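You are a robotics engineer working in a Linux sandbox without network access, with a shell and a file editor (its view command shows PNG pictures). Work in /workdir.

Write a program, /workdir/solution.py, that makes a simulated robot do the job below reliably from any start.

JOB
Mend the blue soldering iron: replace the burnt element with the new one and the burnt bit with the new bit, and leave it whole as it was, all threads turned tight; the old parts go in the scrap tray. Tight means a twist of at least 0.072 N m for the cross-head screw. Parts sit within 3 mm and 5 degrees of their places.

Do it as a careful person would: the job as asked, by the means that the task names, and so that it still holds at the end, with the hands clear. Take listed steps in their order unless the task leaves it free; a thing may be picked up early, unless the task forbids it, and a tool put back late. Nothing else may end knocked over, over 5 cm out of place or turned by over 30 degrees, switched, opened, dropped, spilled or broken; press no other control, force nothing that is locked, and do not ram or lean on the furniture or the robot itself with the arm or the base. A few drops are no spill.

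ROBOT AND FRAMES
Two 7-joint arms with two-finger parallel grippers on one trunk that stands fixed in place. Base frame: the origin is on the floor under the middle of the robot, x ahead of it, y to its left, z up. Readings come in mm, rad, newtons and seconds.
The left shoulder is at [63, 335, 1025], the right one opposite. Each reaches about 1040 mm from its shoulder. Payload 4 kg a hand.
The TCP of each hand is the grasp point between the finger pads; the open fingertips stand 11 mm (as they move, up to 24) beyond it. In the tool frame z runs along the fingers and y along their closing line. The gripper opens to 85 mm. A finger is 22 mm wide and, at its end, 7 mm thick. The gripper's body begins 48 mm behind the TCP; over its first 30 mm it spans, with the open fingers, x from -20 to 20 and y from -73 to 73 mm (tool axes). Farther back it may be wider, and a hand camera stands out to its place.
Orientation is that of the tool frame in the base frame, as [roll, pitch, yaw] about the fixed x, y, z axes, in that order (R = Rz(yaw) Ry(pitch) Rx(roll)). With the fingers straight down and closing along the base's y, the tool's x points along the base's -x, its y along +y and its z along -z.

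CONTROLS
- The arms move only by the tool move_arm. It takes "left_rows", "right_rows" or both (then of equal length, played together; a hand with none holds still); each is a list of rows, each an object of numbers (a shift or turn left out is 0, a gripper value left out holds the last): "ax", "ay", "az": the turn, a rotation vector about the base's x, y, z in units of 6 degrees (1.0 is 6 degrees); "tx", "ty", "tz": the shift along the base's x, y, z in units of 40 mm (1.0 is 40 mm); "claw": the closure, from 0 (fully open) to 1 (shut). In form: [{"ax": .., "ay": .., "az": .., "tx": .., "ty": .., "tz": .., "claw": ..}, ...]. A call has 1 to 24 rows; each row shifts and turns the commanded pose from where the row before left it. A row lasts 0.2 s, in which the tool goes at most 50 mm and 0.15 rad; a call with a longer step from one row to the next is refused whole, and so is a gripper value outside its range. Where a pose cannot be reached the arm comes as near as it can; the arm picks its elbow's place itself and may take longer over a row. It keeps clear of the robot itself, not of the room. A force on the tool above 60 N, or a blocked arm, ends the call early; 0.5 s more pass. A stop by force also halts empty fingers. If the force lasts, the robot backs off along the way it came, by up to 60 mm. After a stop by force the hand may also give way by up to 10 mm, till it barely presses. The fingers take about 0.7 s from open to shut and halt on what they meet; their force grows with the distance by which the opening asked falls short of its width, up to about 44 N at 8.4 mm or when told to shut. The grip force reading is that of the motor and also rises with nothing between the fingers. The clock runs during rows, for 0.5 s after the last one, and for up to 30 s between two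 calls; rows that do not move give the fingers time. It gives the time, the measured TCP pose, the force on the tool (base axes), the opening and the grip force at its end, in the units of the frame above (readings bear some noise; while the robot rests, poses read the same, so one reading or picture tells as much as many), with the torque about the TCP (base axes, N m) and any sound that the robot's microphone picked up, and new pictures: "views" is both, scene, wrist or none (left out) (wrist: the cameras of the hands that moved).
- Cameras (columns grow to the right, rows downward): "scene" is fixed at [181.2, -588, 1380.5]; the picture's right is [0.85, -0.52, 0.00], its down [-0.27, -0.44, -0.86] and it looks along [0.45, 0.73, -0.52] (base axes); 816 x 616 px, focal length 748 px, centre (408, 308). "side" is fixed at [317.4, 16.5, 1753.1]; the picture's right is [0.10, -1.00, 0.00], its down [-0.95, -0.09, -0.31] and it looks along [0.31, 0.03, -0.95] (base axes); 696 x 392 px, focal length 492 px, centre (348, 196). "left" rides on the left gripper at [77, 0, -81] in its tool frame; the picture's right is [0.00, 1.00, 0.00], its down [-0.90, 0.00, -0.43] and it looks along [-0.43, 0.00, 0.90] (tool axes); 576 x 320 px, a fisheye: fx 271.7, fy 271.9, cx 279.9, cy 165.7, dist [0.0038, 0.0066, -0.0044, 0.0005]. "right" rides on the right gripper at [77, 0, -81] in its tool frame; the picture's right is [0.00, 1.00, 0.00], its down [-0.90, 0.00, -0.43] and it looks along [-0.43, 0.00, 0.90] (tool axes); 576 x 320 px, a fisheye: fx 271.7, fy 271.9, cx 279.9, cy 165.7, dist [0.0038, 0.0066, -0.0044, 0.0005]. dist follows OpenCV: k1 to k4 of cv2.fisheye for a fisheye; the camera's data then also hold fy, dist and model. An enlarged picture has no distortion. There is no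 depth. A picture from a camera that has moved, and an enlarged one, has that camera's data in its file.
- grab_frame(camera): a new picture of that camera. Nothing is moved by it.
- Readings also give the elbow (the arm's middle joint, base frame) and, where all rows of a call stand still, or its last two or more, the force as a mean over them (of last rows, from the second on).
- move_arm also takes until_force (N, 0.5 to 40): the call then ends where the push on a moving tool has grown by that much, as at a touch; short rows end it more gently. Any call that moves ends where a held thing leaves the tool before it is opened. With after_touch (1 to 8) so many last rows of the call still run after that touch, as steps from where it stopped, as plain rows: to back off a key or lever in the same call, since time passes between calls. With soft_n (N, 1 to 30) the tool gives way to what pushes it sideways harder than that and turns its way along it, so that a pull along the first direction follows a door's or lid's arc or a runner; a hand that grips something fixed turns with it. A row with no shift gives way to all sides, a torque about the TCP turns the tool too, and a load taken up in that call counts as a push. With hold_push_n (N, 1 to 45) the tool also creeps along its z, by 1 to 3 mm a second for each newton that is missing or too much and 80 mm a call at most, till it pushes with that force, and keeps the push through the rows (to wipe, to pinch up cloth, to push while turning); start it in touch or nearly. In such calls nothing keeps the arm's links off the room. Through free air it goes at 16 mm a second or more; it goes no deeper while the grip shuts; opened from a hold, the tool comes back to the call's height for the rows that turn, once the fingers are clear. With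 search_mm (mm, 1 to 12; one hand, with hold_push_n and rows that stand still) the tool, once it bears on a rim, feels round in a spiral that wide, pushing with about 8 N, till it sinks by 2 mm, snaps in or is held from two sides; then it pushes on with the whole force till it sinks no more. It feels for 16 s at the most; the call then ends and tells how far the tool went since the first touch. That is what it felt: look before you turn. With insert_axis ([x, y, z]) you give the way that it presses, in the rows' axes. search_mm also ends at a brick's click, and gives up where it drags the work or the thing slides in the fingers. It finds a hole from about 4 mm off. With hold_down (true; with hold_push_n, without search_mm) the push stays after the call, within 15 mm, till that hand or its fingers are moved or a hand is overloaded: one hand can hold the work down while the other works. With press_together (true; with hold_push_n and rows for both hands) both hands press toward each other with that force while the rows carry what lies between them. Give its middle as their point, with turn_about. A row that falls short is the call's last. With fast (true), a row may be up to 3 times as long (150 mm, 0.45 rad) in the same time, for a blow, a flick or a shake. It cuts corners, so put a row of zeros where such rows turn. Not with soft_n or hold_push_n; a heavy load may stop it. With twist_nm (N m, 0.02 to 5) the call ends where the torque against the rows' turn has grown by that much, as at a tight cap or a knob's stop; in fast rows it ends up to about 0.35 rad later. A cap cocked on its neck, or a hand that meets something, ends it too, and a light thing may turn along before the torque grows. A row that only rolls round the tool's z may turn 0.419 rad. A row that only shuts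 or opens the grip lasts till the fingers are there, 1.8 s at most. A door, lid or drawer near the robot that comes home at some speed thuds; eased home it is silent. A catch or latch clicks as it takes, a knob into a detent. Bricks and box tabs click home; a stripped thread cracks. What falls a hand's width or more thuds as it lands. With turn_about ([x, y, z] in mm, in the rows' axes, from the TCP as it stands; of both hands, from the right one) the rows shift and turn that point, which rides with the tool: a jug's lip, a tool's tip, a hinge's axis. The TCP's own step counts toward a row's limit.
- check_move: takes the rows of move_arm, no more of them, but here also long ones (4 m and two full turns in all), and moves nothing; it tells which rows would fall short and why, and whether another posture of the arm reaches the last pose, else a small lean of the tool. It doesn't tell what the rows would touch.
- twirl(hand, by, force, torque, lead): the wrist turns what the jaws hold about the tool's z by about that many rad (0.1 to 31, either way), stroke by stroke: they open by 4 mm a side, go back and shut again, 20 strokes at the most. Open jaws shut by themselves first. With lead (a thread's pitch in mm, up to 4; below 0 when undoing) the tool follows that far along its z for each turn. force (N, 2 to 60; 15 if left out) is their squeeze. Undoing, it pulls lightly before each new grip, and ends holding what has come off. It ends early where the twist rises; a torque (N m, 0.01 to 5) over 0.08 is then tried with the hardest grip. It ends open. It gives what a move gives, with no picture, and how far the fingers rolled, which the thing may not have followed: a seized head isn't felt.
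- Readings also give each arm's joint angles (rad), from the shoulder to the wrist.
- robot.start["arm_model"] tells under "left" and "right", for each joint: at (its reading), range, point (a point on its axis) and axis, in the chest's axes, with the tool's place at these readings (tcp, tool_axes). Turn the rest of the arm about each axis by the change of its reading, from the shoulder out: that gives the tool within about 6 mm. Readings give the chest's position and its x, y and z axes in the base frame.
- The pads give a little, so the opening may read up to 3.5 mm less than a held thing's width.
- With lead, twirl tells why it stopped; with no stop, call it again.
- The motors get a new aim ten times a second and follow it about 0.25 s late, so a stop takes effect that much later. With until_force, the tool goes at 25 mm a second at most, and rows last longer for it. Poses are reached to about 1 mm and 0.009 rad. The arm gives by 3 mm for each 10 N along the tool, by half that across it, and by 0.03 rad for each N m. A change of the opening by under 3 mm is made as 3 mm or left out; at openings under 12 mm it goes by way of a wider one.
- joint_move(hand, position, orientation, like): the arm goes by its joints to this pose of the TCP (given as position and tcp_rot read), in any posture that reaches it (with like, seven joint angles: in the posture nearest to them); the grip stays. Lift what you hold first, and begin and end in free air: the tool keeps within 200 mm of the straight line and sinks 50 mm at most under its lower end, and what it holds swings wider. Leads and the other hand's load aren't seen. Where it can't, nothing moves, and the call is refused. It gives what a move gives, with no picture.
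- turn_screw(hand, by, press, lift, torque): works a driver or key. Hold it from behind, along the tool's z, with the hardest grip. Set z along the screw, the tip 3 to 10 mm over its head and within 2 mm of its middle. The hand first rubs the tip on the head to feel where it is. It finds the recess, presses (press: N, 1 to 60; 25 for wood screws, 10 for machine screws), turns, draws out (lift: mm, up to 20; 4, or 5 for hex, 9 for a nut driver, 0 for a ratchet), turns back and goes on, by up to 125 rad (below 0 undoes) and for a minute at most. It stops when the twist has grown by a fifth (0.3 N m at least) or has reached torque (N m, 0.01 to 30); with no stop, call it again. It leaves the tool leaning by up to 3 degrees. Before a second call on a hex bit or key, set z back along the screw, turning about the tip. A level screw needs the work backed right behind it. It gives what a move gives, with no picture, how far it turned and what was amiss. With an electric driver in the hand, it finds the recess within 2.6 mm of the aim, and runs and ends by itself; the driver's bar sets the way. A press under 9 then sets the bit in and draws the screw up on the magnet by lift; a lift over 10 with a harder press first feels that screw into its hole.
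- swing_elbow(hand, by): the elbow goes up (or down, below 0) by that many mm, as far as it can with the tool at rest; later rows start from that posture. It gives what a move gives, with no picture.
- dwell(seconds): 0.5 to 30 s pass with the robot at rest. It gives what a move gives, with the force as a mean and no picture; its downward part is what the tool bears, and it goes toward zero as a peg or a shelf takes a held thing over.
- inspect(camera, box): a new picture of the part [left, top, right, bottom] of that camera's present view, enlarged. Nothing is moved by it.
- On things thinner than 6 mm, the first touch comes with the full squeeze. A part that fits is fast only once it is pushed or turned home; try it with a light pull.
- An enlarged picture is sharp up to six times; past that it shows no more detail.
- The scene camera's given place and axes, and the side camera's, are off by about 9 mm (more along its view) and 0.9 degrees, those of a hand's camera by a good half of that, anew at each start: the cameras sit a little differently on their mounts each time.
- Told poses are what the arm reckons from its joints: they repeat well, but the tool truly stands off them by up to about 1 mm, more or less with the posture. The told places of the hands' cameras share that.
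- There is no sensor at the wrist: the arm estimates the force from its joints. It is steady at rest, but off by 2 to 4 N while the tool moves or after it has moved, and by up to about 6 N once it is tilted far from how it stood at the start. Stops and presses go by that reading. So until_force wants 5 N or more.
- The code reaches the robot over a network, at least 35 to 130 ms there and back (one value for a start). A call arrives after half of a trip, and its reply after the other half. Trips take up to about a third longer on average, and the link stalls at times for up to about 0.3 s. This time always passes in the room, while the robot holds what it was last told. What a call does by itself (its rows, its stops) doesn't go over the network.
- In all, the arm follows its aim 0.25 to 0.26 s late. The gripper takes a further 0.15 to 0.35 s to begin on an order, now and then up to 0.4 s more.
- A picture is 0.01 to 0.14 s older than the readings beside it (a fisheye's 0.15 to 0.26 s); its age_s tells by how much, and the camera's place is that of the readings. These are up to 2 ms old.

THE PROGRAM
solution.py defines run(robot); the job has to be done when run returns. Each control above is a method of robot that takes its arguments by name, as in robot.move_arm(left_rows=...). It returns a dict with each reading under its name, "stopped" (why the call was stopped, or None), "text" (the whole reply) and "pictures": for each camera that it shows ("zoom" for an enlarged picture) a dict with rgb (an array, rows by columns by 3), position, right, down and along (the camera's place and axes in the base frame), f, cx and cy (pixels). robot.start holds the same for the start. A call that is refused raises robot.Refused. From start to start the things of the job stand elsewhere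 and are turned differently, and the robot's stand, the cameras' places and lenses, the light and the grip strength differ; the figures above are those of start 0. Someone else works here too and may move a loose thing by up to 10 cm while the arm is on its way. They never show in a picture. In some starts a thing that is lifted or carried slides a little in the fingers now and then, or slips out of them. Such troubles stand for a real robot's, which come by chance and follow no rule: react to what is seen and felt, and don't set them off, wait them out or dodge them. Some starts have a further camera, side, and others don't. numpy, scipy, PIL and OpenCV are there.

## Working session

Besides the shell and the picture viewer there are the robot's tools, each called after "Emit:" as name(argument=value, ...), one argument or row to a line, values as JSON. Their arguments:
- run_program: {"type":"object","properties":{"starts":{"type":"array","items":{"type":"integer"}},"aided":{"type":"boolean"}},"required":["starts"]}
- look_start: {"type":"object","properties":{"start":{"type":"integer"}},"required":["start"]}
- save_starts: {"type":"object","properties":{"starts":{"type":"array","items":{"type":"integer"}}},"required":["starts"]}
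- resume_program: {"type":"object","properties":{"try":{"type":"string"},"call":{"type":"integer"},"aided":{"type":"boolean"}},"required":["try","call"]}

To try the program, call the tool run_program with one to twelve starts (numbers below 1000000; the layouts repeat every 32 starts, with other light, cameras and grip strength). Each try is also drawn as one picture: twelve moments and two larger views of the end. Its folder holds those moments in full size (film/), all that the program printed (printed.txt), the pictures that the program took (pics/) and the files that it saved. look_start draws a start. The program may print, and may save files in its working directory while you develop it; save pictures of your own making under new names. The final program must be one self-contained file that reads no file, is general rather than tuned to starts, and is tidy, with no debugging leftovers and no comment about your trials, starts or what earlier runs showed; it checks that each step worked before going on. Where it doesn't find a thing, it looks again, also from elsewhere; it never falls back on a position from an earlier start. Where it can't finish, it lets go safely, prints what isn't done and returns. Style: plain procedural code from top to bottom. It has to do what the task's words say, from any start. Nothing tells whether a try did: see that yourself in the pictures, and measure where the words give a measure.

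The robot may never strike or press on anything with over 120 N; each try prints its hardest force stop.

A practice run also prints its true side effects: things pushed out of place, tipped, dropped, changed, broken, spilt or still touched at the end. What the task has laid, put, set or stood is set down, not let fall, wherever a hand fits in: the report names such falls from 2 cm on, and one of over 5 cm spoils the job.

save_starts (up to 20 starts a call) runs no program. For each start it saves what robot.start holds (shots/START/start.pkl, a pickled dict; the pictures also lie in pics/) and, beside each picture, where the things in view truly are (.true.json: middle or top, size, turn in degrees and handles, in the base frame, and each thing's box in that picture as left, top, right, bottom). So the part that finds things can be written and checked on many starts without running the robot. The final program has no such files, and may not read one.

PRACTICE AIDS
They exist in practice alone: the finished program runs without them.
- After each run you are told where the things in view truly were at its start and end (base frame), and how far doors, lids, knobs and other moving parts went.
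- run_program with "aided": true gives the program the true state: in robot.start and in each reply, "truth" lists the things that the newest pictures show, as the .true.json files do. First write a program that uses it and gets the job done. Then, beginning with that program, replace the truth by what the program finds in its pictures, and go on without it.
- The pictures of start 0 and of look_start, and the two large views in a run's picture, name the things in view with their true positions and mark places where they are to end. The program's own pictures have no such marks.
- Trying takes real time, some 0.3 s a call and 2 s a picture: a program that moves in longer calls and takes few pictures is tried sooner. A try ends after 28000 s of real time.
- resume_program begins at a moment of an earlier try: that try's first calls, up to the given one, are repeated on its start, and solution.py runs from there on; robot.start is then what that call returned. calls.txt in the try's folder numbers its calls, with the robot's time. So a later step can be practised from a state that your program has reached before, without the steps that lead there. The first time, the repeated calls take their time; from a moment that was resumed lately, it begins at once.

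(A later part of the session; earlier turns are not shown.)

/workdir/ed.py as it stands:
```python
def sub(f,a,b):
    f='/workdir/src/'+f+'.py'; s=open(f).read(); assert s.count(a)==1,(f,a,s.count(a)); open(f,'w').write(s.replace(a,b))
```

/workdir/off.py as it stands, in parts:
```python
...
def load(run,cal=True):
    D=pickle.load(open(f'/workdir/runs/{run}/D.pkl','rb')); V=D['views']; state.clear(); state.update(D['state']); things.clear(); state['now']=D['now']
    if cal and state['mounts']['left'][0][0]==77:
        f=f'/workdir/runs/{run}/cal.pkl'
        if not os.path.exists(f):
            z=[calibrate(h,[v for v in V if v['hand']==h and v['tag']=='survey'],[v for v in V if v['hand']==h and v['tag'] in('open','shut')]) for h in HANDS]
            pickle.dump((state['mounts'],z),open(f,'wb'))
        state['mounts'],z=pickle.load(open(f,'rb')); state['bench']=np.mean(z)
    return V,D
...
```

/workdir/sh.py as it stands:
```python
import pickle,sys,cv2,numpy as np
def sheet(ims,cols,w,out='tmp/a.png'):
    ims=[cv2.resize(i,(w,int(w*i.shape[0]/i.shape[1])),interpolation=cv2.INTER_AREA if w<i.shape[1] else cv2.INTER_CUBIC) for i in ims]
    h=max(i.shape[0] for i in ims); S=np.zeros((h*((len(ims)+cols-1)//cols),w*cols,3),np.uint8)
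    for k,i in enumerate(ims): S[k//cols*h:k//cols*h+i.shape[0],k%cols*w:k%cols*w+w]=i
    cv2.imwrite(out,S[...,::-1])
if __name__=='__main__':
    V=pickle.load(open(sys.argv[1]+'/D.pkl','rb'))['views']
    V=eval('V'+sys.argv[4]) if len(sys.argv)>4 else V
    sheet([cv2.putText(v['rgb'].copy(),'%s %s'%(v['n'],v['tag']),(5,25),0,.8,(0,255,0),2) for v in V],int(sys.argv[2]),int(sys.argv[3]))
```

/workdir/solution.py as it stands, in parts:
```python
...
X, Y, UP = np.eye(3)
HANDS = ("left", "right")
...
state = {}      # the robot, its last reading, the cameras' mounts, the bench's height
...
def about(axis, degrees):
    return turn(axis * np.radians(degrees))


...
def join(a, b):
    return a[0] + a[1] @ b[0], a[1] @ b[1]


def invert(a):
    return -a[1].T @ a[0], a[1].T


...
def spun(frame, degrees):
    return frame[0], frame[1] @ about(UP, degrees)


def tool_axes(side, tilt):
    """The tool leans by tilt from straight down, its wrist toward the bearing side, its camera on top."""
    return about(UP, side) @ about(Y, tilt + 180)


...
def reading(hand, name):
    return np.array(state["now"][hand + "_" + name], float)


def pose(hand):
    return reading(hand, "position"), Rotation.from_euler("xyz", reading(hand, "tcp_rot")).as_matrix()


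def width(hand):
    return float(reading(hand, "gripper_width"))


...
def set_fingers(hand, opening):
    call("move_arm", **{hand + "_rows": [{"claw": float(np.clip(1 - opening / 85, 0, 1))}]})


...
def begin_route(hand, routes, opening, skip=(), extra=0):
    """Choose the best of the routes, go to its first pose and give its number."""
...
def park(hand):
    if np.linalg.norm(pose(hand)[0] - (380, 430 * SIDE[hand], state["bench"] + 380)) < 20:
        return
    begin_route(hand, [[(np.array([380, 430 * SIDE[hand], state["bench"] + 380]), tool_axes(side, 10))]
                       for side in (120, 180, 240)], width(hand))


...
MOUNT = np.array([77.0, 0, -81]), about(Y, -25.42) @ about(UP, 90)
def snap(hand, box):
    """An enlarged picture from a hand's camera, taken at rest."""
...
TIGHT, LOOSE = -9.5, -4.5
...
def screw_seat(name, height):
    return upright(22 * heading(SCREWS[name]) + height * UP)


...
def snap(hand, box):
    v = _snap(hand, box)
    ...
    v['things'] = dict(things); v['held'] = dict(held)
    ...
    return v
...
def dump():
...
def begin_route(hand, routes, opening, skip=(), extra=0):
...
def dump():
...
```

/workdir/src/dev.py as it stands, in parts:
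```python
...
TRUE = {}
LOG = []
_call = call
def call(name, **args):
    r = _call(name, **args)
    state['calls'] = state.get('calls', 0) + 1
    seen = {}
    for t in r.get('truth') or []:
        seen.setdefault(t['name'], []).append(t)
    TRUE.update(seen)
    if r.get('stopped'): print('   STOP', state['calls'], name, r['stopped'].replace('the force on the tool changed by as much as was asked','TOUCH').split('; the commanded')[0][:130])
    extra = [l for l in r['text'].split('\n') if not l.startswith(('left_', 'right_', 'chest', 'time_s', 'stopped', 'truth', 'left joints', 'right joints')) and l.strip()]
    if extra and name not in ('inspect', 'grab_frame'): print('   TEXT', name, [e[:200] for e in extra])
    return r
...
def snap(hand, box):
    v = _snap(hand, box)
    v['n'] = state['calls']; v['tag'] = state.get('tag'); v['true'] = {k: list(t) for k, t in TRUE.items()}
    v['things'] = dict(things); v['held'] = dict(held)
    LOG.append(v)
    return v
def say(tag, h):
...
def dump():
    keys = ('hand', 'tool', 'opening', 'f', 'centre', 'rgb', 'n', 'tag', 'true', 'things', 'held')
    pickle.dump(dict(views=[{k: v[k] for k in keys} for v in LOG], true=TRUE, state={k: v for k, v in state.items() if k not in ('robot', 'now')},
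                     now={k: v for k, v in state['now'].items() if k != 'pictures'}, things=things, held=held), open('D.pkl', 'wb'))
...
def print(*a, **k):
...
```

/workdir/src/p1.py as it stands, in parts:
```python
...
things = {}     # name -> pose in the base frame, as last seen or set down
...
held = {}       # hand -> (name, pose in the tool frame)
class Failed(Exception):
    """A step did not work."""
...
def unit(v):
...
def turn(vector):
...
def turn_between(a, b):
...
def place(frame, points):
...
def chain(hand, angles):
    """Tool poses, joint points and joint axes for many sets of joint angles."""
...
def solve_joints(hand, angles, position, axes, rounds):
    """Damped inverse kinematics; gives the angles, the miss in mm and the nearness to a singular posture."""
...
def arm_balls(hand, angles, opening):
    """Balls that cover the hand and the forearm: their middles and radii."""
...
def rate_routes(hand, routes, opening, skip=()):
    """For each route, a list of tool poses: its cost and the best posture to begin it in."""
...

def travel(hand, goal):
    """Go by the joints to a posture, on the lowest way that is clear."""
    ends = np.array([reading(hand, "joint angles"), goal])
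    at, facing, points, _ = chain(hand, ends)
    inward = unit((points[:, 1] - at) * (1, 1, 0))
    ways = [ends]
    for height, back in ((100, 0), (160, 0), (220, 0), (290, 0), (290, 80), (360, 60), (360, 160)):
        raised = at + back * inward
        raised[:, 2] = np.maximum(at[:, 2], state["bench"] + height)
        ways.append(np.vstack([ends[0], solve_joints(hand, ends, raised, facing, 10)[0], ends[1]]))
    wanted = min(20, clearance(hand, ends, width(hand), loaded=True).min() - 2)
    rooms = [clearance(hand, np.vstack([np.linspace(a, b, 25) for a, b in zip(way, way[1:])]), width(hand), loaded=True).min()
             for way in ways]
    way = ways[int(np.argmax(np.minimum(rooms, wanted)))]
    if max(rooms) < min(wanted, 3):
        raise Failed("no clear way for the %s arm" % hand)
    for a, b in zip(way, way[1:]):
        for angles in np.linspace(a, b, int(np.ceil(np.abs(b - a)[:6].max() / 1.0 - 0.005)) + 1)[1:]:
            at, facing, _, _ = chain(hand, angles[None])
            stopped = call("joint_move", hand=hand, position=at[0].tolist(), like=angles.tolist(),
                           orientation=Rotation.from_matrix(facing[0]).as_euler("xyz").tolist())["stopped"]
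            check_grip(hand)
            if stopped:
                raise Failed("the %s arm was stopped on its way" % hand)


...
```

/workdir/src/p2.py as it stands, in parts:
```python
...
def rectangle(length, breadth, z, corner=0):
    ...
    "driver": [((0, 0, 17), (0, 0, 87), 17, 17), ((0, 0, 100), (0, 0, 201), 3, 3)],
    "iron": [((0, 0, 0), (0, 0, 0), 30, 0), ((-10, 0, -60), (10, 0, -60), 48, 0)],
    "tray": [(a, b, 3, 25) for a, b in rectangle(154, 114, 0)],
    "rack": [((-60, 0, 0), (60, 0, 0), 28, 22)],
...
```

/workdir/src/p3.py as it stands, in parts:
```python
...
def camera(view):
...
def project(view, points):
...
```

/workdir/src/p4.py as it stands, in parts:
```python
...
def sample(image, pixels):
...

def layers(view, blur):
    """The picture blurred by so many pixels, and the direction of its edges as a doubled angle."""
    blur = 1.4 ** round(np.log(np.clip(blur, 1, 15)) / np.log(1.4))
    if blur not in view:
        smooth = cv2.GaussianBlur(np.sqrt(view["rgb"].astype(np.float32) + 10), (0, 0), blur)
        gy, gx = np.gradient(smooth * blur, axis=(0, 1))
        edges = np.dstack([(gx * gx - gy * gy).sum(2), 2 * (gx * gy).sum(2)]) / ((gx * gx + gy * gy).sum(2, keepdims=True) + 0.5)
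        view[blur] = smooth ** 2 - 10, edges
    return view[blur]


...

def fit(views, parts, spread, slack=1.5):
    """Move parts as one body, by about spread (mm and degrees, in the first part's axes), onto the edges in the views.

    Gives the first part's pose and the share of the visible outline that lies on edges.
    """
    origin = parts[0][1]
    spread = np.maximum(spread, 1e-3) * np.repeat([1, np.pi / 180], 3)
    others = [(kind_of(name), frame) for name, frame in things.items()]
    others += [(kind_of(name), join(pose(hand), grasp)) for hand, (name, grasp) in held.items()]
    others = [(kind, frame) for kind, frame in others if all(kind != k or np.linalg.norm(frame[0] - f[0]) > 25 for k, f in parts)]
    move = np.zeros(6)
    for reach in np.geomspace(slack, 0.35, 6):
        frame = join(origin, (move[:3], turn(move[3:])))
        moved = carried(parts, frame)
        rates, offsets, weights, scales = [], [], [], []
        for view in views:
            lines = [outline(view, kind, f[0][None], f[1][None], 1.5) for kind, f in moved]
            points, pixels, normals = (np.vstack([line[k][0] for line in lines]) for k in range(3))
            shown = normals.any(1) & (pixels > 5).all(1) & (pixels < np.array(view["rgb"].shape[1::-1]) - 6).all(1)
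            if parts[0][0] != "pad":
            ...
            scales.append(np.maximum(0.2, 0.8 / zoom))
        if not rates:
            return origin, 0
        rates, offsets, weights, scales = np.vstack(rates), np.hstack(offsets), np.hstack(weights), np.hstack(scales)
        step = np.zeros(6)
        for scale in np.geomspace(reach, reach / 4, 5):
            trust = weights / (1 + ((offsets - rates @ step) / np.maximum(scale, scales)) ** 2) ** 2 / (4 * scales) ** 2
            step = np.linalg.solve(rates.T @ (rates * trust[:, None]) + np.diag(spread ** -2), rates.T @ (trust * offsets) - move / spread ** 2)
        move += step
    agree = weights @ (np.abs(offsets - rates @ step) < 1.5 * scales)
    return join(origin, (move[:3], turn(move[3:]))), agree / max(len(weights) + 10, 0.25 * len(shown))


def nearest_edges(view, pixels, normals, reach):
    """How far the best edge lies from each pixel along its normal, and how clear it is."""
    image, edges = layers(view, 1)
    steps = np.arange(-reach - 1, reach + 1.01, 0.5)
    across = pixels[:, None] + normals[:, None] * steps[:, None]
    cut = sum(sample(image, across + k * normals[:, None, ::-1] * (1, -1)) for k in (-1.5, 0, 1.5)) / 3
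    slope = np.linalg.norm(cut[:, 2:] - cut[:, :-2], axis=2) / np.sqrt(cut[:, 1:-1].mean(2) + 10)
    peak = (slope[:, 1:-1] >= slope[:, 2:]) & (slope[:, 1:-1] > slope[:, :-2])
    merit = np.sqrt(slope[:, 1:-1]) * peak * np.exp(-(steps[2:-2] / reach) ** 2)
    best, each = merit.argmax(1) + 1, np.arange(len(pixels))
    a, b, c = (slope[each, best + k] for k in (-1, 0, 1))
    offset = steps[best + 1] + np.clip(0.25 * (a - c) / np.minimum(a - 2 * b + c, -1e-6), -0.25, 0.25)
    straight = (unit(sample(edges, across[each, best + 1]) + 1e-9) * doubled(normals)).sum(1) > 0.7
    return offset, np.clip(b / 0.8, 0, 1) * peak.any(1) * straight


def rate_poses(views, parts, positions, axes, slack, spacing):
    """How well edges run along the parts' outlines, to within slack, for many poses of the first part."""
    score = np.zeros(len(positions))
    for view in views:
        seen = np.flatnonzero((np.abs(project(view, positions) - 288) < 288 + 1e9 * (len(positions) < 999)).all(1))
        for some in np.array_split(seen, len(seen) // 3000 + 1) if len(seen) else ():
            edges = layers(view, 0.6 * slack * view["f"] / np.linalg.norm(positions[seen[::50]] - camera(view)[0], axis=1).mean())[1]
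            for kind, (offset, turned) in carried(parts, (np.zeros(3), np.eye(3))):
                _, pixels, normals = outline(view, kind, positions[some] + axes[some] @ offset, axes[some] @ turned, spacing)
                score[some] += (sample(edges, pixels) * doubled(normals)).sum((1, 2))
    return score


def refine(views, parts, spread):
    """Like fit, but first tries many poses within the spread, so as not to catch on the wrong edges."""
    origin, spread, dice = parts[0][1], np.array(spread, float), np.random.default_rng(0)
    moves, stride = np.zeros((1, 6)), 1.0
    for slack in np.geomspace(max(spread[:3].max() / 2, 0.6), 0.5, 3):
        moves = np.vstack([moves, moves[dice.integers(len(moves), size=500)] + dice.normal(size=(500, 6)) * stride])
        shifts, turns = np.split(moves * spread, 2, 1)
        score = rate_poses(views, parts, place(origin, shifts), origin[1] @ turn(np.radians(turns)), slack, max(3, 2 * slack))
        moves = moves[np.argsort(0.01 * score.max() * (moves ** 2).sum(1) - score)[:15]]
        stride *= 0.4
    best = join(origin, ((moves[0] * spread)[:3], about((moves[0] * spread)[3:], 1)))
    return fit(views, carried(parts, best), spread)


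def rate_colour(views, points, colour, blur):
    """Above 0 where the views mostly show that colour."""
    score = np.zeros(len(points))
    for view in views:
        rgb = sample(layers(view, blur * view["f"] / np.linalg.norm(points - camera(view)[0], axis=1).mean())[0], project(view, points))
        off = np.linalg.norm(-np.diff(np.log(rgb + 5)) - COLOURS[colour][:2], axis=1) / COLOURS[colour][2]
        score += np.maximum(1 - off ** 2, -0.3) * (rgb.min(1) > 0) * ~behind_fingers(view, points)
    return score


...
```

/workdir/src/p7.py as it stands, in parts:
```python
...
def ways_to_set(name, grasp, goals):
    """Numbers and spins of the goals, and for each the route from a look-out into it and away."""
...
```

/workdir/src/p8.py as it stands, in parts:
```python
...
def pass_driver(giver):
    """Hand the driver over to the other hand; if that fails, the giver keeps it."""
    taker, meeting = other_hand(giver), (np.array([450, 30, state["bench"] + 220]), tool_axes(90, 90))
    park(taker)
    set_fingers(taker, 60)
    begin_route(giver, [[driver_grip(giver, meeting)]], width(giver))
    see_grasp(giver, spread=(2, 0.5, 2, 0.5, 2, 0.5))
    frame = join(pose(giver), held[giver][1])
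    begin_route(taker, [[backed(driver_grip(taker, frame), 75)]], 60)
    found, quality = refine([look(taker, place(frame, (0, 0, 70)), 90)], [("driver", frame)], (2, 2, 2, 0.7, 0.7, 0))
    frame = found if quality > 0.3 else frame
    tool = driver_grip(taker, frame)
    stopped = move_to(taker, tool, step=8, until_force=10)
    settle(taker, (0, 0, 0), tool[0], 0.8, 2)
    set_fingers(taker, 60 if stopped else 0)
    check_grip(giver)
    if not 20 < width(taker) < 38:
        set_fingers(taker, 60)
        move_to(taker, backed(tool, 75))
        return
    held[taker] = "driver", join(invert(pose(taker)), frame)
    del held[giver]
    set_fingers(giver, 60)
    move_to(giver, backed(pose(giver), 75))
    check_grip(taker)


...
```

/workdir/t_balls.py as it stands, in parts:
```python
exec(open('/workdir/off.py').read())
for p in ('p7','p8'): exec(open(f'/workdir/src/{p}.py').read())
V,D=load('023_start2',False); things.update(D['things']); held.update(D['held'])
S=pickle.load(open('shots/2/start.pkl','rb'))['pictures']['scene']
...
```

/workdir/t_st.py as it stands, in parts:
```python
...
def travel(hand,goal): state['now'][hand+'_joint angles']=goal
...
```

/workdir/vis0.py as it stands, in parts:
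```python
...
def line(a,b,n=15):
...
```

View /workdir/tmp/a.png

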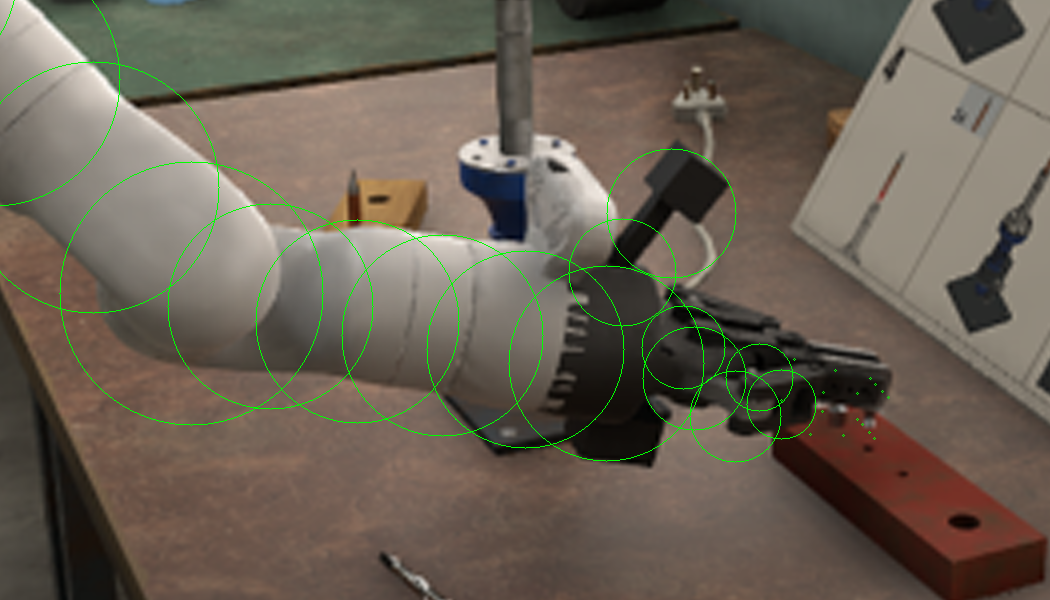

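```bash
cd /workdir && cat src/p[1-9].py > solution.py && cat >> solution.py <<'E'
import pickle
def run(robot):
    state.update(robot=robot, now=robot.start, arms=robot.start["arm_model"], bench=745.0, mounts=dict.fromkeys(HANDS, MOUNT))
    out=[]
    park('left'); set_fingers('right',9)
    for roll in (90,0,180):
        begin_route('right',[[spun((np.array([480,40,900.]),tool_axes(-90,90)),roll)]],9)
        cam=(np.array([480,-90,1280.]),tool_axes(90,0)@about(UP,90))
        begin_route('left',[[join(cam,invert(MOUNT))]],85)
        v=snap('left',(150,20,410,280)); out.append((v,pose('right'),reading('right','joint angles'),width('right'))); park('left')
    pickle.dump((out,{k:v for k,v in state.items() if k not in('robot','now')},{k:v for k,v in state['now'].items() if k!='pictures'}),open('H.pkl','wb'))
E
```

```text
(no output)
```

Emit:
run_program(
  starts=[2],
  aided=true,
)

```text
start 2: the program ran to its end; ended at 60 s after 24 calls; force stops 0; side effects: none; picture: runs/024_start2/film.png
truly, at the start (base frame, mm): new element middle [527.0, 131.0, 789.0], turned 70.0 degrees; new bit middle [604.0, 243.0, 777.0], turned -119.0 degrees; cross-head screw middle [636.0, 1.0, 882.0], turned -90.0 degrees; cross-head screw middle [603.0, 20.0, 882.0], turned -90.0 degrees; burnt element middle [625.0, 20.0, 918.0], turned -90.0 degrees; burnt bit middle [625.0, 20.0, 977.0], turned -90.0 degrees; iron scrap top [693.0, -386.0, 744.0], turned -103.0 degrees; cross screwdriver middle [516.0, -214.0, 755.0], turned 99.0 degrees
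truly, at the end (base frame, mm): new element middle [527.0, 131.0, 789.0], turned 70.0 degrees; new bit middle [604.0, 243.0, 777.0], turned -119.0 degrees; cross-head screw middle [603.0, 20.0, 882.0], turned -90.0 degrees; burnt element middle [625.0, 20.0, 918.0], turned -90.0 degrees; burnt bit middle [625.0, 20.0, 977.0], turned -90.0 degrees; iron scrap top [693.0, -386.0, 744.0], turned -103.0 degrees; cross screwdriver middle [516.0, -214.0, 755.0], turned 99.0 degrees; spares block middle [626.0, 282.0, 751.0], turned -119.0 degrees; screw block middle [739.0, -175.0, 751.0], turned -89.0 degrees; white mains cord middle [792.0, 192.0, 745.0]
solution.py:1225: UserWarning: Gimbal lock detected. Setting third angle to zero since it is not possible to uniquely determine all angles.
  begin_route('right',[[spun((np.array([480,40,900.]),tool_axes(-90,90)),roll)]],9)
```

```bash
cd /workdir && cat > t_hand.py <<'E'
exec(open('/workdir/off.py').read())
V,D=load('023_start2',False); M=state['mounts']
out,st,now=pickle.load(open('runs/024_start2/H.pkl','rb')); ims=[]
for (v,t,q,w),ax in zip(out,(0,1,1)):
    z,x=np.meshgrid(np.arange(-400,40,1/3),np.arange(-110,110,1/3))
    P=np.zeros(z.shape+(3,)); P[...,2]=z; P[...,ax]=-x
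    im=cv2.remap(v['rgb'],project(v,place(t,P)).astype(np.float32),None,cv2.INTER_CUBIC)
    for k in range(-400,40,50): cv2.line(im,((k+400)*3,0),((k+400)*3,12),(255,255,0),2); cv2.putText(im,str(k),((k+400)*3,30),0,.6,(255,255,0),2)
    for k in range(-100,110,20): cv2.line(im,(0,(110-k)*3),(1320,(110-k)*3),(0,255,255),1) if k in(-60,60) else None; cv2.putText(im,str(k),(0,(110-k)*3),0,.6,(255,255,0),2)
    m,r=arm_balls('right',q[None],w); m=place(invert([a[0] for a in chain('right',q[None])[:2]]),m[0])
    for p,rr in zip(m,r): cv2.circle(im,(int((p[2]+400)*3),int((110-p[ax])*3)),int(max(2,rr*3)),(0,255,0),1)
    ims.append(im)
sheet(ims,1,1000)
E
python t_hand.py
```

```text
(no output)
```

View /workdir/tmp/a.png

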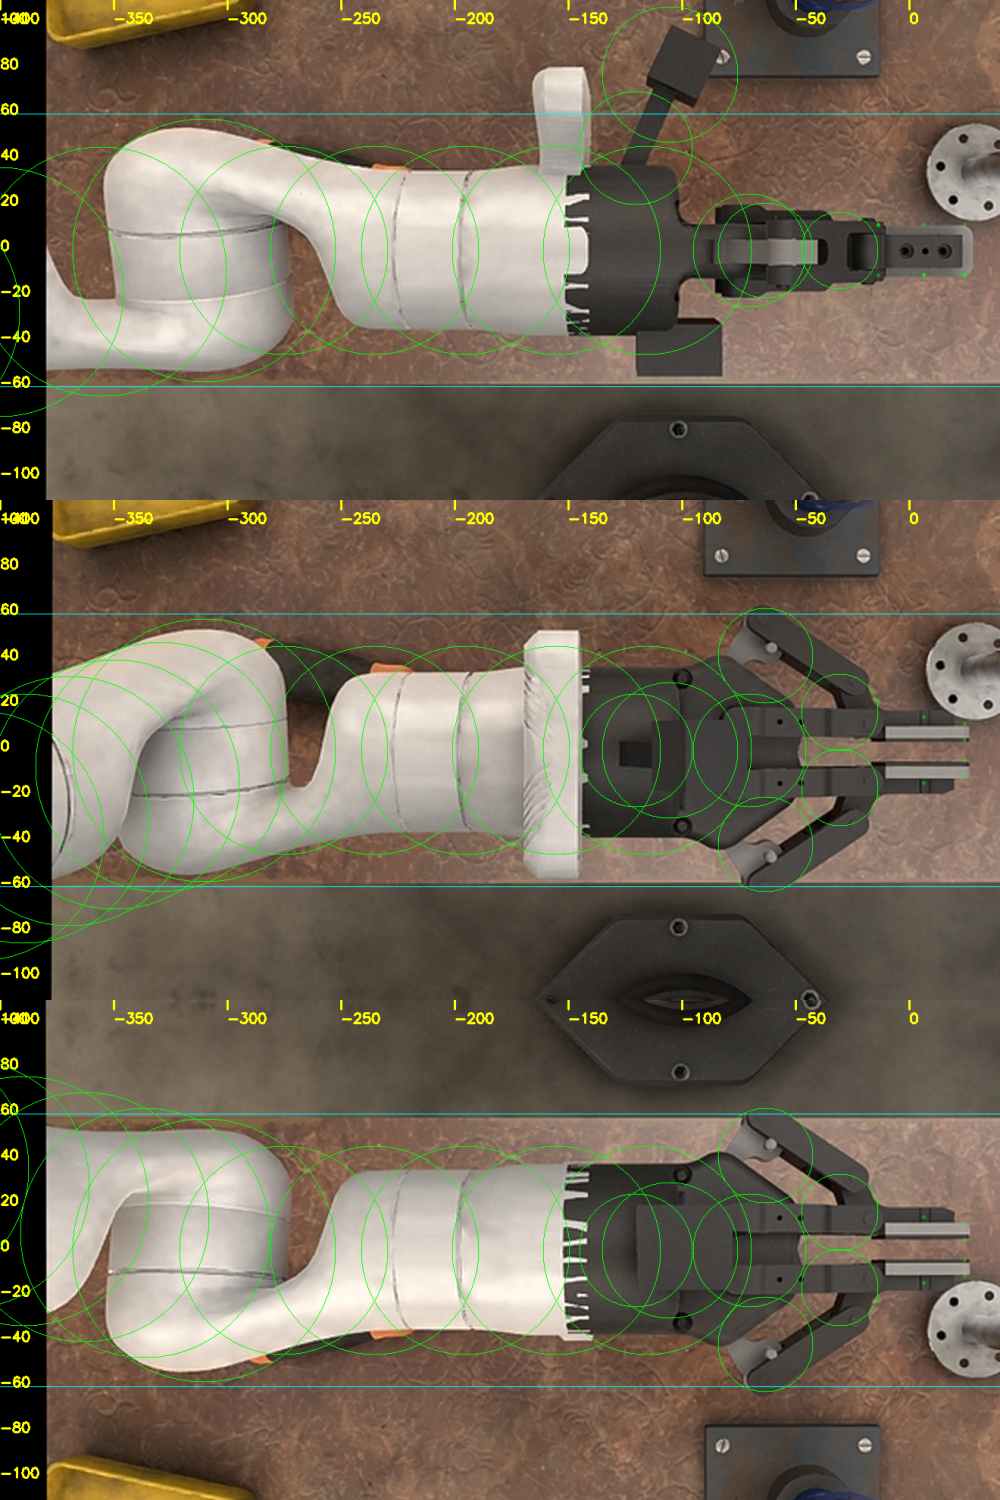

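```bash
cd /workdir && python - <<'E'
from ed import sub
sub('p1',"""    balls = [(77, 0, -105, 30), (45, 0, -120, 25), (0, 0, -70, 25)]
    balls += [(0, 0, z, 46) for z in (-115, -155, -195, -235, -275)] + [(0, 0, -310, 58)]
    for s in (-1, 1):
""","""    balls = [(77, 0, -100, 25), (50, 0, -125, 25), (0, 0, -70, 25)]
    balls += [(0, 0, z, 40) for z in (-120, -155, -195, -235, -275)] + [(0, 0, -310, 58)]
    for s in (-1, 1):
        balls += [(-43, 9 * s, -92, 12), (-43, 9 * s, -110, 12), (56, 27 * s, -154, 22)]
""")
E
cat > t_way.py <<'E'
exec(open('/workdir/off.py').read())
for p in ('p7','p8','p9'): exec(open(f'/workdir/src/{p}.py').read())
V,D=load('023_start2',False); things.update(D['things']); held.update(D['held'])
name='second screw'; choices,routes=ways_to_set(name,held['right'][1],[join(things['iron'],screw_seat(name,LOOSE))])
c,p=rate_routes('right',routes,17); print(c); print(p); print(reading('right','joint angles'))
def call(name,**a): print(name,np.round(a['like'],2),np.round(a['position'])); return {'stopped':None}
_c=clearance
def clearance(*a,**k):
    r=_c(*a,**k); print('room',r.min().round(1),r.argmin(),len(r)); return r
t=time.time(); travel('right',p[c.argmin()]); print(time.time()-t)
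E
python t_way.py 2>&1 | tail -22
```

```text
[   2.13    1.86 1102.19 3271.43 4028.11]
[[-0.32  1.28 -0.79  1.05 -0.56  1.21  1.97]
 [-0.19  1.4  -0.83  0.68 -0.44  1.53  1.86]
 [ 0.1   1.62 -1.12  0.09  2.99 -1.98 -1.42]
 [ 0.39  1.7  -1.19  0.09  2.99 -1.98 -1.47]
 [ 0.53  1.75 -1.24  0.09  0.02  1.98  1.85]]
[ 1.1   1.34  0.79  1.84 -0.76 -0.65 -0.51]
room 10.3 0 2
room -249.8 10 25
room -224.7 35 75
room -183.6 36 75
room -134.3 36 75
room -75.5 37 75
room -70.4 37 75
room -36.7 39 75
room -4.0 37 75
Traceback (most recent call last):
  File "/workdir/t_way.py", line 10, in <module>
    t=time.time(); travel('right',p[c.argmin()]); print(time.time()-t)
                   ~~~~~~^^^^^^^^^^^^^^^^^^^^^^^
  File "p1", line 296, in travel
Failed: no clear way for the right arm
```

```bash
cd /workdir && python - <<'E'
import json,glob,numpy as np,collections
R=collections.defaultdict(list)
for s in range(32):
    T={}
    for f in glob.glob(f'/workdir/shots/{s}/pics/*.true.json'):
        d=json.load(open(f)); d=d if isinstance(d,list) else d.get('things',d)
        for t in d: T[t['name']]=t
    o=np.array(T['burnt element']['centre'])*(1,1,0)
    for n,t in T.items():
        c=t.get('centre') or t.get('top'); R[n].append([*(np.array(c)-o),t.get('yaw') or 0,c[0],c[1]])
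        if s==2 and n in('leaflet','white mains cord','wire brush'): print(t)
for n,v in R.items():
    v=np.array(v); print(n,len(v),'rel',v.min(0)[:4],v.max(0)[:4],'abs',v.min(0)[4:],v.max(0)[4:])
E
```

```text
new element 32 rel [-142.  -65.  760. -176.] [ 82. 319. 789. 179.] abs [433. -95.] [657. 423.]
new bit 32 rel [-136.   44.  777. -125.] [ 92. 256. 777. -51.] abs [452.  59.] [737. 376.]
cross-head screw 32 rel [-22.   0. 882. -90.] [ 11.  19. 882. -90.] abs [553. -30.] [653. 170.]
burnt element 32 rel [  0.   0. 918. -90.] [  0.   0. 918. -90.] abs [575. -30.] [675. 170.]
burnt bit 32 rel [  0.   0. 977. -90.] [  0.   0. 977. -90.] abs [575. -30.] [675. 170.]
iron scrap 32 rel [  10. -406.  744. -121.] [ 153. -290.  744.  -60.] abs [ 585. -393.] [ 778. -170.]
cross screwdriver 14 rel [-175. -272.  755.   53.] [-64. -98. 755. 125.] abs [ 400. -269.] [561. -40.]
spares block 8 rel [-132.   89.  751. -125.] [ 59. 244. 751. -51.] abs [493.  94.] [658. 264.]
screw block 2 rel [   0. -167.  751. -117.] [  92. -160.  751.  -81.] abs [ 625. -197.] [667. -90.]
```

```bash
cd /workdir && python - <<'E'
import pickle,glob
for r in sorted(glob.glob('runs/02[23]*/D.pkl')):
    T=pickle.load(open(r,'rb'))['true']
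    print(r[5:16],[(k,{a:b for a,b in v[0].items() if a in('centre','size','yaw','tilt','foot_top_z')}) for k,v in T.items() if k in('leaflet',)], [k for k in T if not any(w in k for w in('screw','burnt','new','scrap','spares','leaf'))])
print(T.get('wire brush'),T['white mains cord'],T['new element'])
E
```

```text
022_start0/ [('leaflet', {'centre': [965.0, 31.0, 873.0], 'size': [420.0, 193.0, 265.0], 'yaw': -96.0, 'tilt': 0, 'foot_top_z': [740.0, 1005.0]})] ['white mains cord', 'wire brush']
022_start1/ [('leaflet', {'centre': [913.0, 32.0, 873.0], 'size': [420.0, 193.0, 265.0], 'yaw': -86.0, 'tilt': 0, 'foot_top_z': [740.0, 1005.0]})] ['white mains cord', 'wire brush', 'sanding block']
022_start2/ [('leaflet', {'centre': [960.0, -37.0, 873.0], 'size': [420.0, 193.0, 265.0], 'yaw': -94.0, 'tilt': 0, 'foot_top_z': [740.0, 1005.0]})] ['white mains cord', 'wire brush']
022_start3/ [('leaflet', {'centre': [1015.0, -36.0, 873.0], 'size': [420.0, 193.0, 265.0], 'yaw': -90.0, 'tilt': 0, 'foot_top_z': [740.0, 1005.0]})] ['white mains cord', 'wire brush']
023_start2/ [('leaflet', {'centre': [960.0, -37.0, 873.0], 'size': [420.0, 193.0, 265.0], 'yaw': -94.0, 'tilt': 0, 'foot_top_z': [740.0, 1005.0]})] ['white mains cord', 'wire brush', 'sanding block', 'white mains plug']
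[{'name': 'wire brush', 'centre': [995.0, -450.0, 760.0], 'size': [266.0, 30.0, 40.0], 'yaw': -65.0, 'tilt': 0, 'foot_top_z': [740.0, 780.0], 'handles': [[963.0, -381.0, 773.0]]}] [{'name': 'white mains cord', 'centre': [792.0, 192.0, 745.0], 'corners': [[931.0, 402.0, 746.0], [931.0, 402.0, 746.0], [625.0, 20.0, 761.0], [625.0, 20.0, 761.0]], 'top_z': 761.0}] [{'name': 'new element', 'centre': [625.0, 20.0, 918.0], 'size': [60.0, 60.0, 99.0], 'yaw': 29.0, 'tilt': 0, 'foot_top_z': [869.0, 968.0]}]
```

```bash
cd /workdir && python - <<'E'
from ed import sub
s=open('src/p1.py').read()
a=s.index('def travel'); b=s.index('    for a, b in zip(way, way[1:]):\n        for angles in')
s=s[:a]+'''def ways_between(hand, ends):
    """Ways from one posture to another, as lists of postures: the straight one, raised ones, then random ones."""
    yield ends
    dice = np.random.default_rng(0)
    detours = [(count, height, back, 0) for height, back in ((100, 0), (160, 0), (220, 0), (290, 0), (290, 80), (360, 60), (360, 160))
               for count in (2, 4)]
    for count, height, back, scatter in detours + [(4, *dice.uniform((150, 0), (400, 180)), 0.25) for _ in range(80)]:
        knots = np.linspace(*ends, count) + scatter * dice.normal(size=(count, 7)) * np.r_[0.3, [1] * (count - 2), 0.3][:, None]
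        at, facing, points, _ = chain(hand, knots)
        at += back * unit((points[:, 1] - at) * (1, 1, 0))
        at[:, 2] = np.maximum(at[:, 2], state["bench"] + height)
        yield np.vstack([ends[0], solve_joints(hand, knots, at, facing, 10)[0], ends[1]])


def travel(hand, goal):
    """Go by the joints to a posture, on the first way that has enough room."""
    ends = np.array([reading(hand, "joint angles"), goal])
    wanted = min(20, clearance(hand, ends, width(hand), loaded=True).min() - 2)
    room, way = -np.inf, None
    for each in ways_between(hand, ends):
        postures = np.vstack([np.linspace(a, b, 25) for a, b in zip(each, each[1:])])
        room, way = max((room, way), (clearance(hand, postures, width(hand), loaded=True).min(), each), key=lambda pair: pair[0])
        if room >= wanted:
            break
    if room < min(wanted, 3):
        raise Failed("no clear way for the %s arm" % hand)
'''+s[b:]
open('src/p1.py','w').write(s)
sub('p2','''    "iron": [((0, 0, 0), (0, 0, 0), 30, 0), ((-10, 0, -60), (10, 0, -60), 48, 0)],''',
'''    "iron": [((0, 0, 0), (0, 0, 0), 30, 0), ((-10, 0, -60), (10, 0, -60), 48, 0)]
    + [((x, -300, 0), (x, 140, 0), 30, top) for x, top in ((255, -75), (290, 0), (330, 125))],      # with the leaflet behind it''')
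sub('p2','''[(a, b, 3, 25) for a, b in rectangle(154, 114, 0)]''','''[(a, b, 3, 28) for a, b in rectangle(154, 114, 0)]''')
# picture layers
sub('p4','''def layers(view, blur):
    """The picture blurred by so many pixels, and the direction of its edges as a doubled angle."""
    blur = 1.4 ** round(np.log(np.clip(blur, 1, 15)) / np.log(1.4))
    if blur not in view:
        smooth = cv2.GaussianBlur(np.sqrt(view["rgb"].astype(np.float32) + 10), (0, 0), blur)
        gy, gx = np.gradient(smooth * blur, axis=(0, 1))
        edges = np.dstack([(gx * gx - gy * gy).sum(2), 2 * (gx * gy).sum(2)]) / ((gx * gx + gy * gy).sum(2, keepdims=True) + 0.5)
        view[blur] = smooth ** 2 - 10, edges
    return view[blur]
''','''def blurred(view, blur):
    return cv2.GaussianBlur(view["rgb"].astype(np.float32), (0, 0), float(np.clip(blur, 1, 15)))


def edge_map(view, blur):
    """The direction of the picture's edges as a doubled angle, at a blur of so many pixels."""
    blur = 1.4 ** round(np.log(np.clip(blur, 1, 15)) / np.log(1.4))
    if blur not in view:
        gy, gx = np.gradient(np.sqrt(blurred(view, blur) + 10) * blur, axis=(0, 1))
        view[blur] = np.dstack([(gx * gx - gy * gy).sum(2), 2 * (gx * gy).sum(2)]) / ((gx * gx + gy * gy).sum(2, keepdims=True) + 0.5)
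    return view[blur]
''')
sub('p4',"image, edges = layers(view, 1)","image, edges = blurred(view, 1), edge_map(view, 1)")
sub('p4',"""edges = layers(view, 0.6 * slack * view["f"] / np.linalg.norm(positions[seen[::50]] - camera(view)[0], axis=1).mean())[1]""",
"""edges = edge_map(view, 0.6 * slack * view["f"] / np.linalg.norm(positions[seen[::50]] - camera(view)[0], axis=1).mean())""")
sub('p4',"""sample(layers(view, blur * view["f"] / np.linalg.norm(points - camera(view)[0], axis=1).mean())[0], project""","""sample(blurred(view, blur * view["f"] / np.linalg.norm(points - camera(view)[0], axis=1).mean()), project""")
sub('p4','''def fit(views, parts, spread, slack=1.5):
    """Move parts as one body, by about spread (mm and degrees, in the first part's axes), onto the edges in the views.

    Gives the first part's pose and the share of the visible outline that lies on edges.
    """
    origin = parts[0][1]
    spread = np.maximum(spread, 1e-3) * np.repeat([1, np.pi / 180], 3)
''','''def fit(views, parts, spread, move):
    """Better a move of the parts, so that their outline lies on the edges in the views; gives what refine gives."""
    origin = parts[0][1]
''')
sub('p4','''    move = np.zeros(6)
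    for reach in np.geomspace(slack, 0.35, 6):''','''    for reach in np.geomspace(1.5, 0.35, 6):''')
sub('p4','''        move += step
''','''        move = move + step
''')
s=open('src/p4.py').read()
a=s.index('def refine'); b=s.index('def rate_colour')
s=s[:a]+'''def refine(views, parts, spread):
    """Move parts as one body, by about spread (mm and degrees, in the first part's axes), onto the edges in the views.

    Gives the first part's pose and the share of the visible outline that lies on edges.
    """
    origin, dice = parts[0][1], np.random.default_rng(0)
    spread = np.maximum(spread, 1e-3) * np.repeat([1, np.pi / 180], 3)
    moves, stride = np.zeros((1, 6)), 1.0
    for slack in np.geomspace(max(spread[:3].max() / 2, 0.6), 0.5, 3):
        moves = np.vstack([moves, moves[dice.integers(len(moves), size=500)] + dice.normal(size=(500, 6)) * stride])
        shifts, turns = np.split(moves * spread, 2, 1)
        score = rate_poses(views, parts, place(origin, shifts), origin[1] @ turn(turns), slack, max(3, 2 * slack))
        moves = moves[np.argsort(0.01 * score.max() * (moves ** 2).sum(1) - score)[:15]]
        stride *= 0.4
    return fit(views, parts, spread, moves[0] * spread)


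'''+s[b:]
open('src/p4.py','w').write(s)
sub('dev',"    LOG.append(v)\n","    LOG.append(dict(v, rgb=cv2.imencode('.jpg', v['rgb'], [cv2.IMWRITE_JPEG_QUALITY, 97, cv2.IMWRITE_JPEG_SAMPLING_FACTOR, cv2.IMWRITE_JPEG_SAMPLING_FACTOR_444])[1]))\n")
sub('dev',"    TRUE.update(seen)\n","""    TRUE.update(seen)
    if 'left_position' in r and name != 'inspect': MOVES.append((state['calls'], name, r['time_s'], {k: r[k] for k in r if k.startswith(('left_', 'right_'))}))
""")
sub('dev',"LOG = []\n","LOG = []\nMOVES = []\n")
sub('dev',"true=TRUE, state","true=TRUE, moves=MOVES, hosts=hosts, state")
sub('p8',"tool_axes(90, 90))","tool_axes(90, 88))")
E
sed -i "s|D=pickle.load(open(f'/workdir/runs/{run}/D.pkl','rb')); V=D\['views'\]; state.clear()|D=pickle.load(open(f'/workdir/runs/{run}/D.pkl','rb')); V=D['views']; [v.update(rgb=cv2.imdecode(v['rgb'],1)) for v in V if v['rgb'].ndim<3]; state.clear()|" off.py
sed -i "s|    V=eval('V'+sys.argv\[4\]) if len(sys.argv)>4 else V|    V=eval('V'+sys.argv[4]) if len(sys.argv)>4 else V; [v.update(rgb=cv2.imdecode(v['rgb'],1)) for v in V if v['rgb'].ndim<3]|" sh.py
python t_way.py 2>&1 | tail -22
cat > t_refit.py <<'E'
# refit logged fits with the present code
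exec(open('/workdir/off.py').read())
run=sys.argv[1]; V,D=load(run,False); F=pickle.load(open(f'runs/{run}/F.pkl','rb')); N={v['n']:v for v in V}
for k in eval(sys.argv[2]):
    ns,tools,parts,spread,(fr,q),th,he=F[k]; v=dict(N[ns[0]]); v['tool']=tools[0]; things.clear(); things.update(th); things.update({n:f for n,f in he.values()})
    o=parts[0][1]; f=lambda fr:'%s %s'%(np.round((fr[0]-o[0])@o[1],1),np.round(np.degrees(turn_between(o[1],fr[1]))@o[1],1))
    out=''
    for sp in [spread]+(eval(sys.argv[3]) if len(sys.argv)>3 else []):
        g,r=refine([v],parts,sp); out+=' | %.2f %s'%(r,f(g))
    print(k,[p[0] for p in parts[:2]],'%.2f'%q,f(fr),out)
E
python t_refit.py 023_start2 "[3,99,105,111,117,123,129]" "[(.7,.3,.7,.3,.7,.3)]"; python t_refit.py 023_start2 "[0,8,9,10,37,66,68,96,102,108,114,122,124,128,130]"
```

```text
 [ 0.1   1.62 -1.12  0.09  2.99 -1.98 -1.42]
 [ 0.39  1.7  -1.19  0.09  2.99 -1.98 -1.47]
 [ 0.53  1.75 -1.24  0.09  0.02  1.98  1.85]]
[ 1.1   1.34  0.79  1.84 -0.76 -0.65 -0.51]
room 10.3 0 2
room -249.8 10 25
room -224.7 35 75
room -47.3 73 125
room -183.6 36 75
room -36.7 77 125
room -134.3 36 75
room -30.1 87 125
room -75.5 37 75
room 9.2 61 125
joint_move [ 1.24  0.88  1.08  1.89 -0.61 -0.31 -0.29] [ 720. -142. 1030.]
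joint_move [ 1.11  0.75  0.96  1.58 -0.5   0.4  -0.09] [698. -86. 980.]
joint_move [ 0.98  0.61  0.84  1.28 -0.39  1.1   0.1 ] [ 612.  -71. 1030.]
joint_move [ 0.63  0.72  0.31  1.08 -0.44  1.25  0.36] [588.  19. 977.]
joint_move [ 0.28  0.83 -0.23  0.88 -0.5   1.4   0.62] [ 576.   72. 1030.]
joint_move [-0.18  1.28 -0.85  0.63 -0.47  1.6   1.72] [ 651.  -40. 1030.]
joint_move [-0.19  1.4  -0.83  0.68 -0.44  1.53  1.86] [651. -40. 931.]
0.1539318561553955
3 ['pivot', 'bit'] 0.50 [-0.2 -0.1 -0.4] [-0.   0.2  0.5]  | 0.41 [-0.3 -0.  -0.3] [ 0.  -0.2  0. ] | 0.40 [-0.2 -0.  -0.2] [ 0.  -0.1  0. ]
99 ['pivot', 'screw'] 0.45 [ 1.4  0.1 -0.3] [-0.  -2.4 -0.2]  | 0.55 [0.4 0.  0.5] [-0.   0.3 -0. ] | 0.54 [0.4 0.  0.4] [-0.   0.1 -0. ]
105 ['pivot', 'screw'] 0.46 [-0.5 -0.1  0.5] [ 0.1 -3.2  0.2]  | 0.61 [-0.3 -0.  -0.2] [0.  0.1 0. ] | 0.61 [-0.2 -0.  -0.1] [ 0. -0.  0.]
111 ['pivot', 'screw'] 0.64 [-1.3  0.1  2.3] [ 0.1 -0.6 -0.3]  | 0.62 [ 0.1 -0.   0.3] [0.  0.3 0. ] | 0.62 [ 0.2 -0.   0.2] [0.  0.1 0. ]
117 ['pivot', 'element'] 0.55 [-2.2 -0.   1.5] [-0.3  0.6  0.1]  | 0.55 [-1.7  0.1  0.9] [0.  0.9 0.1] | 0.38 [-0.   0.1  0.3] [ 0.   0.2 -0. ]
123 ['pivot', 'element'] 0.72 [-0.7  0.   0.5] [ 0.2  1.2 -0.2]  | 0.71 [-0.7  0.   0.4] [-0.   1.3 -0.1] | 0.56 [-0.6 -0.   0. ] [-0.   0.3 -0.1]
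129 ['pivot', 'screw'] 0.59 [0.5 0.1 2.2] [ 0.   1.5 -0.3]  | 0.56 [1.3 0.  1.1] [-0.   0.4 -0. ] | 0.12 [-0. -0. -0.] [ 0. -0. -0.]
0 ['iron', 'element'] 0.66 [-0.2  0.9 -0.7] [-0.   0.   0.6]  | 0.63 [-0.1  0.9 -0.6] [-0.   0.   0.2]
8 ['iron', 'element'] 0.84 [ 0.1 -1.1 -0.5] [-0.   0.  -0.2]  | 0.83 [ 0.1 -1.1 -0.4] [-0.   0.  -0.1]
9 ['iron', 'element'] 0.82 [0.5 0.2 0.3] [-0. -0.  0.]  | 0.81 [0.5 0.2 0.3] [-0. -0.  0.]
10 ['iron', 'element'] 0.75 [-0.7  0.6  0.3] [ 0.  -0.  -0.1]  | 0.73 [-0.7  0.8  0.2] [ 0. -0. -0.]
37 ['iron', 'element'] 0.84 [-0.5 -0.2 -0.3] [-0. -0. -0.]  | 0.83 [-0.4 -0.2 -0.4] [-0. -0.  0.]
66 ['iron', 'element'] 0.74 [ 0.8 -0.1 -2.1] [-0.  -0.   0.4]  | 0.74 [ 0.7 -0.1 -2. ] [-0.  -0.   0.4]
68 ['iron', 'element'] 0.76 [-1.2  1.   2.7] [-0.  -0.  -0.2]  | 0.74 [-0.7  0.9  2.3] [-0. -0. -0.]
96 ['iron', 'element'] 0.79 [-1.4  0.8  3.1] [-0.  -0.  -0.1]  | 0.76 [-0.9  0.8  2.7] [-0.  -0.   0.1]
102 ['iron', 'element'] 0.80 [ 0.6 -0.4  0.3] [-0.   0.  -0.7]  | 0.77 [ 0.6 -0.2  0.1] [-0.   0.   0.3]
108 ['iron', 'element'] 0.80 [ 0.7 -0.4 -0.5] [-0.  -0.   0.4]  | 0.75 [ 0.7 -0.3 -0.4] [-0.  -0.   0.2]
114 ['iron', 'element'] 0.86 [-1.1  0.1  0.7] [ 0. -0.  0.]  | 0.87 [-1.   0.2  0.6] [ 0.  -0.  -0.2]
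122 ['iron'] 0.77 [ 0.9 -0.  -1.4] [-0.  -0.   0.2]  | 0.79 [ 0.8  0.1 -1.2] [ 0. -0. -0.]
124 ['iron', 'element'] 0.79 [-0.5 -0.1  0.7] [-0.   0.  -0.4]  | 0.78 [-0.4 -0.3  0.4] [-0.  0. -0.]
128 ['iron', 'element'] 0.45 [ 0.4 -0.2 -0.2] [0. 0. 0.]  | 0.48 [ 0.3 -0.4 -0.4] [ 0.   0.  -0.1]
130 ['iron', 'element'] 0.76 [ 0.2 -0.   0.3] [0.  0.  0.3]  | 0.76 [0.2 0.  0.3] [-0.   0.   0.1]
```

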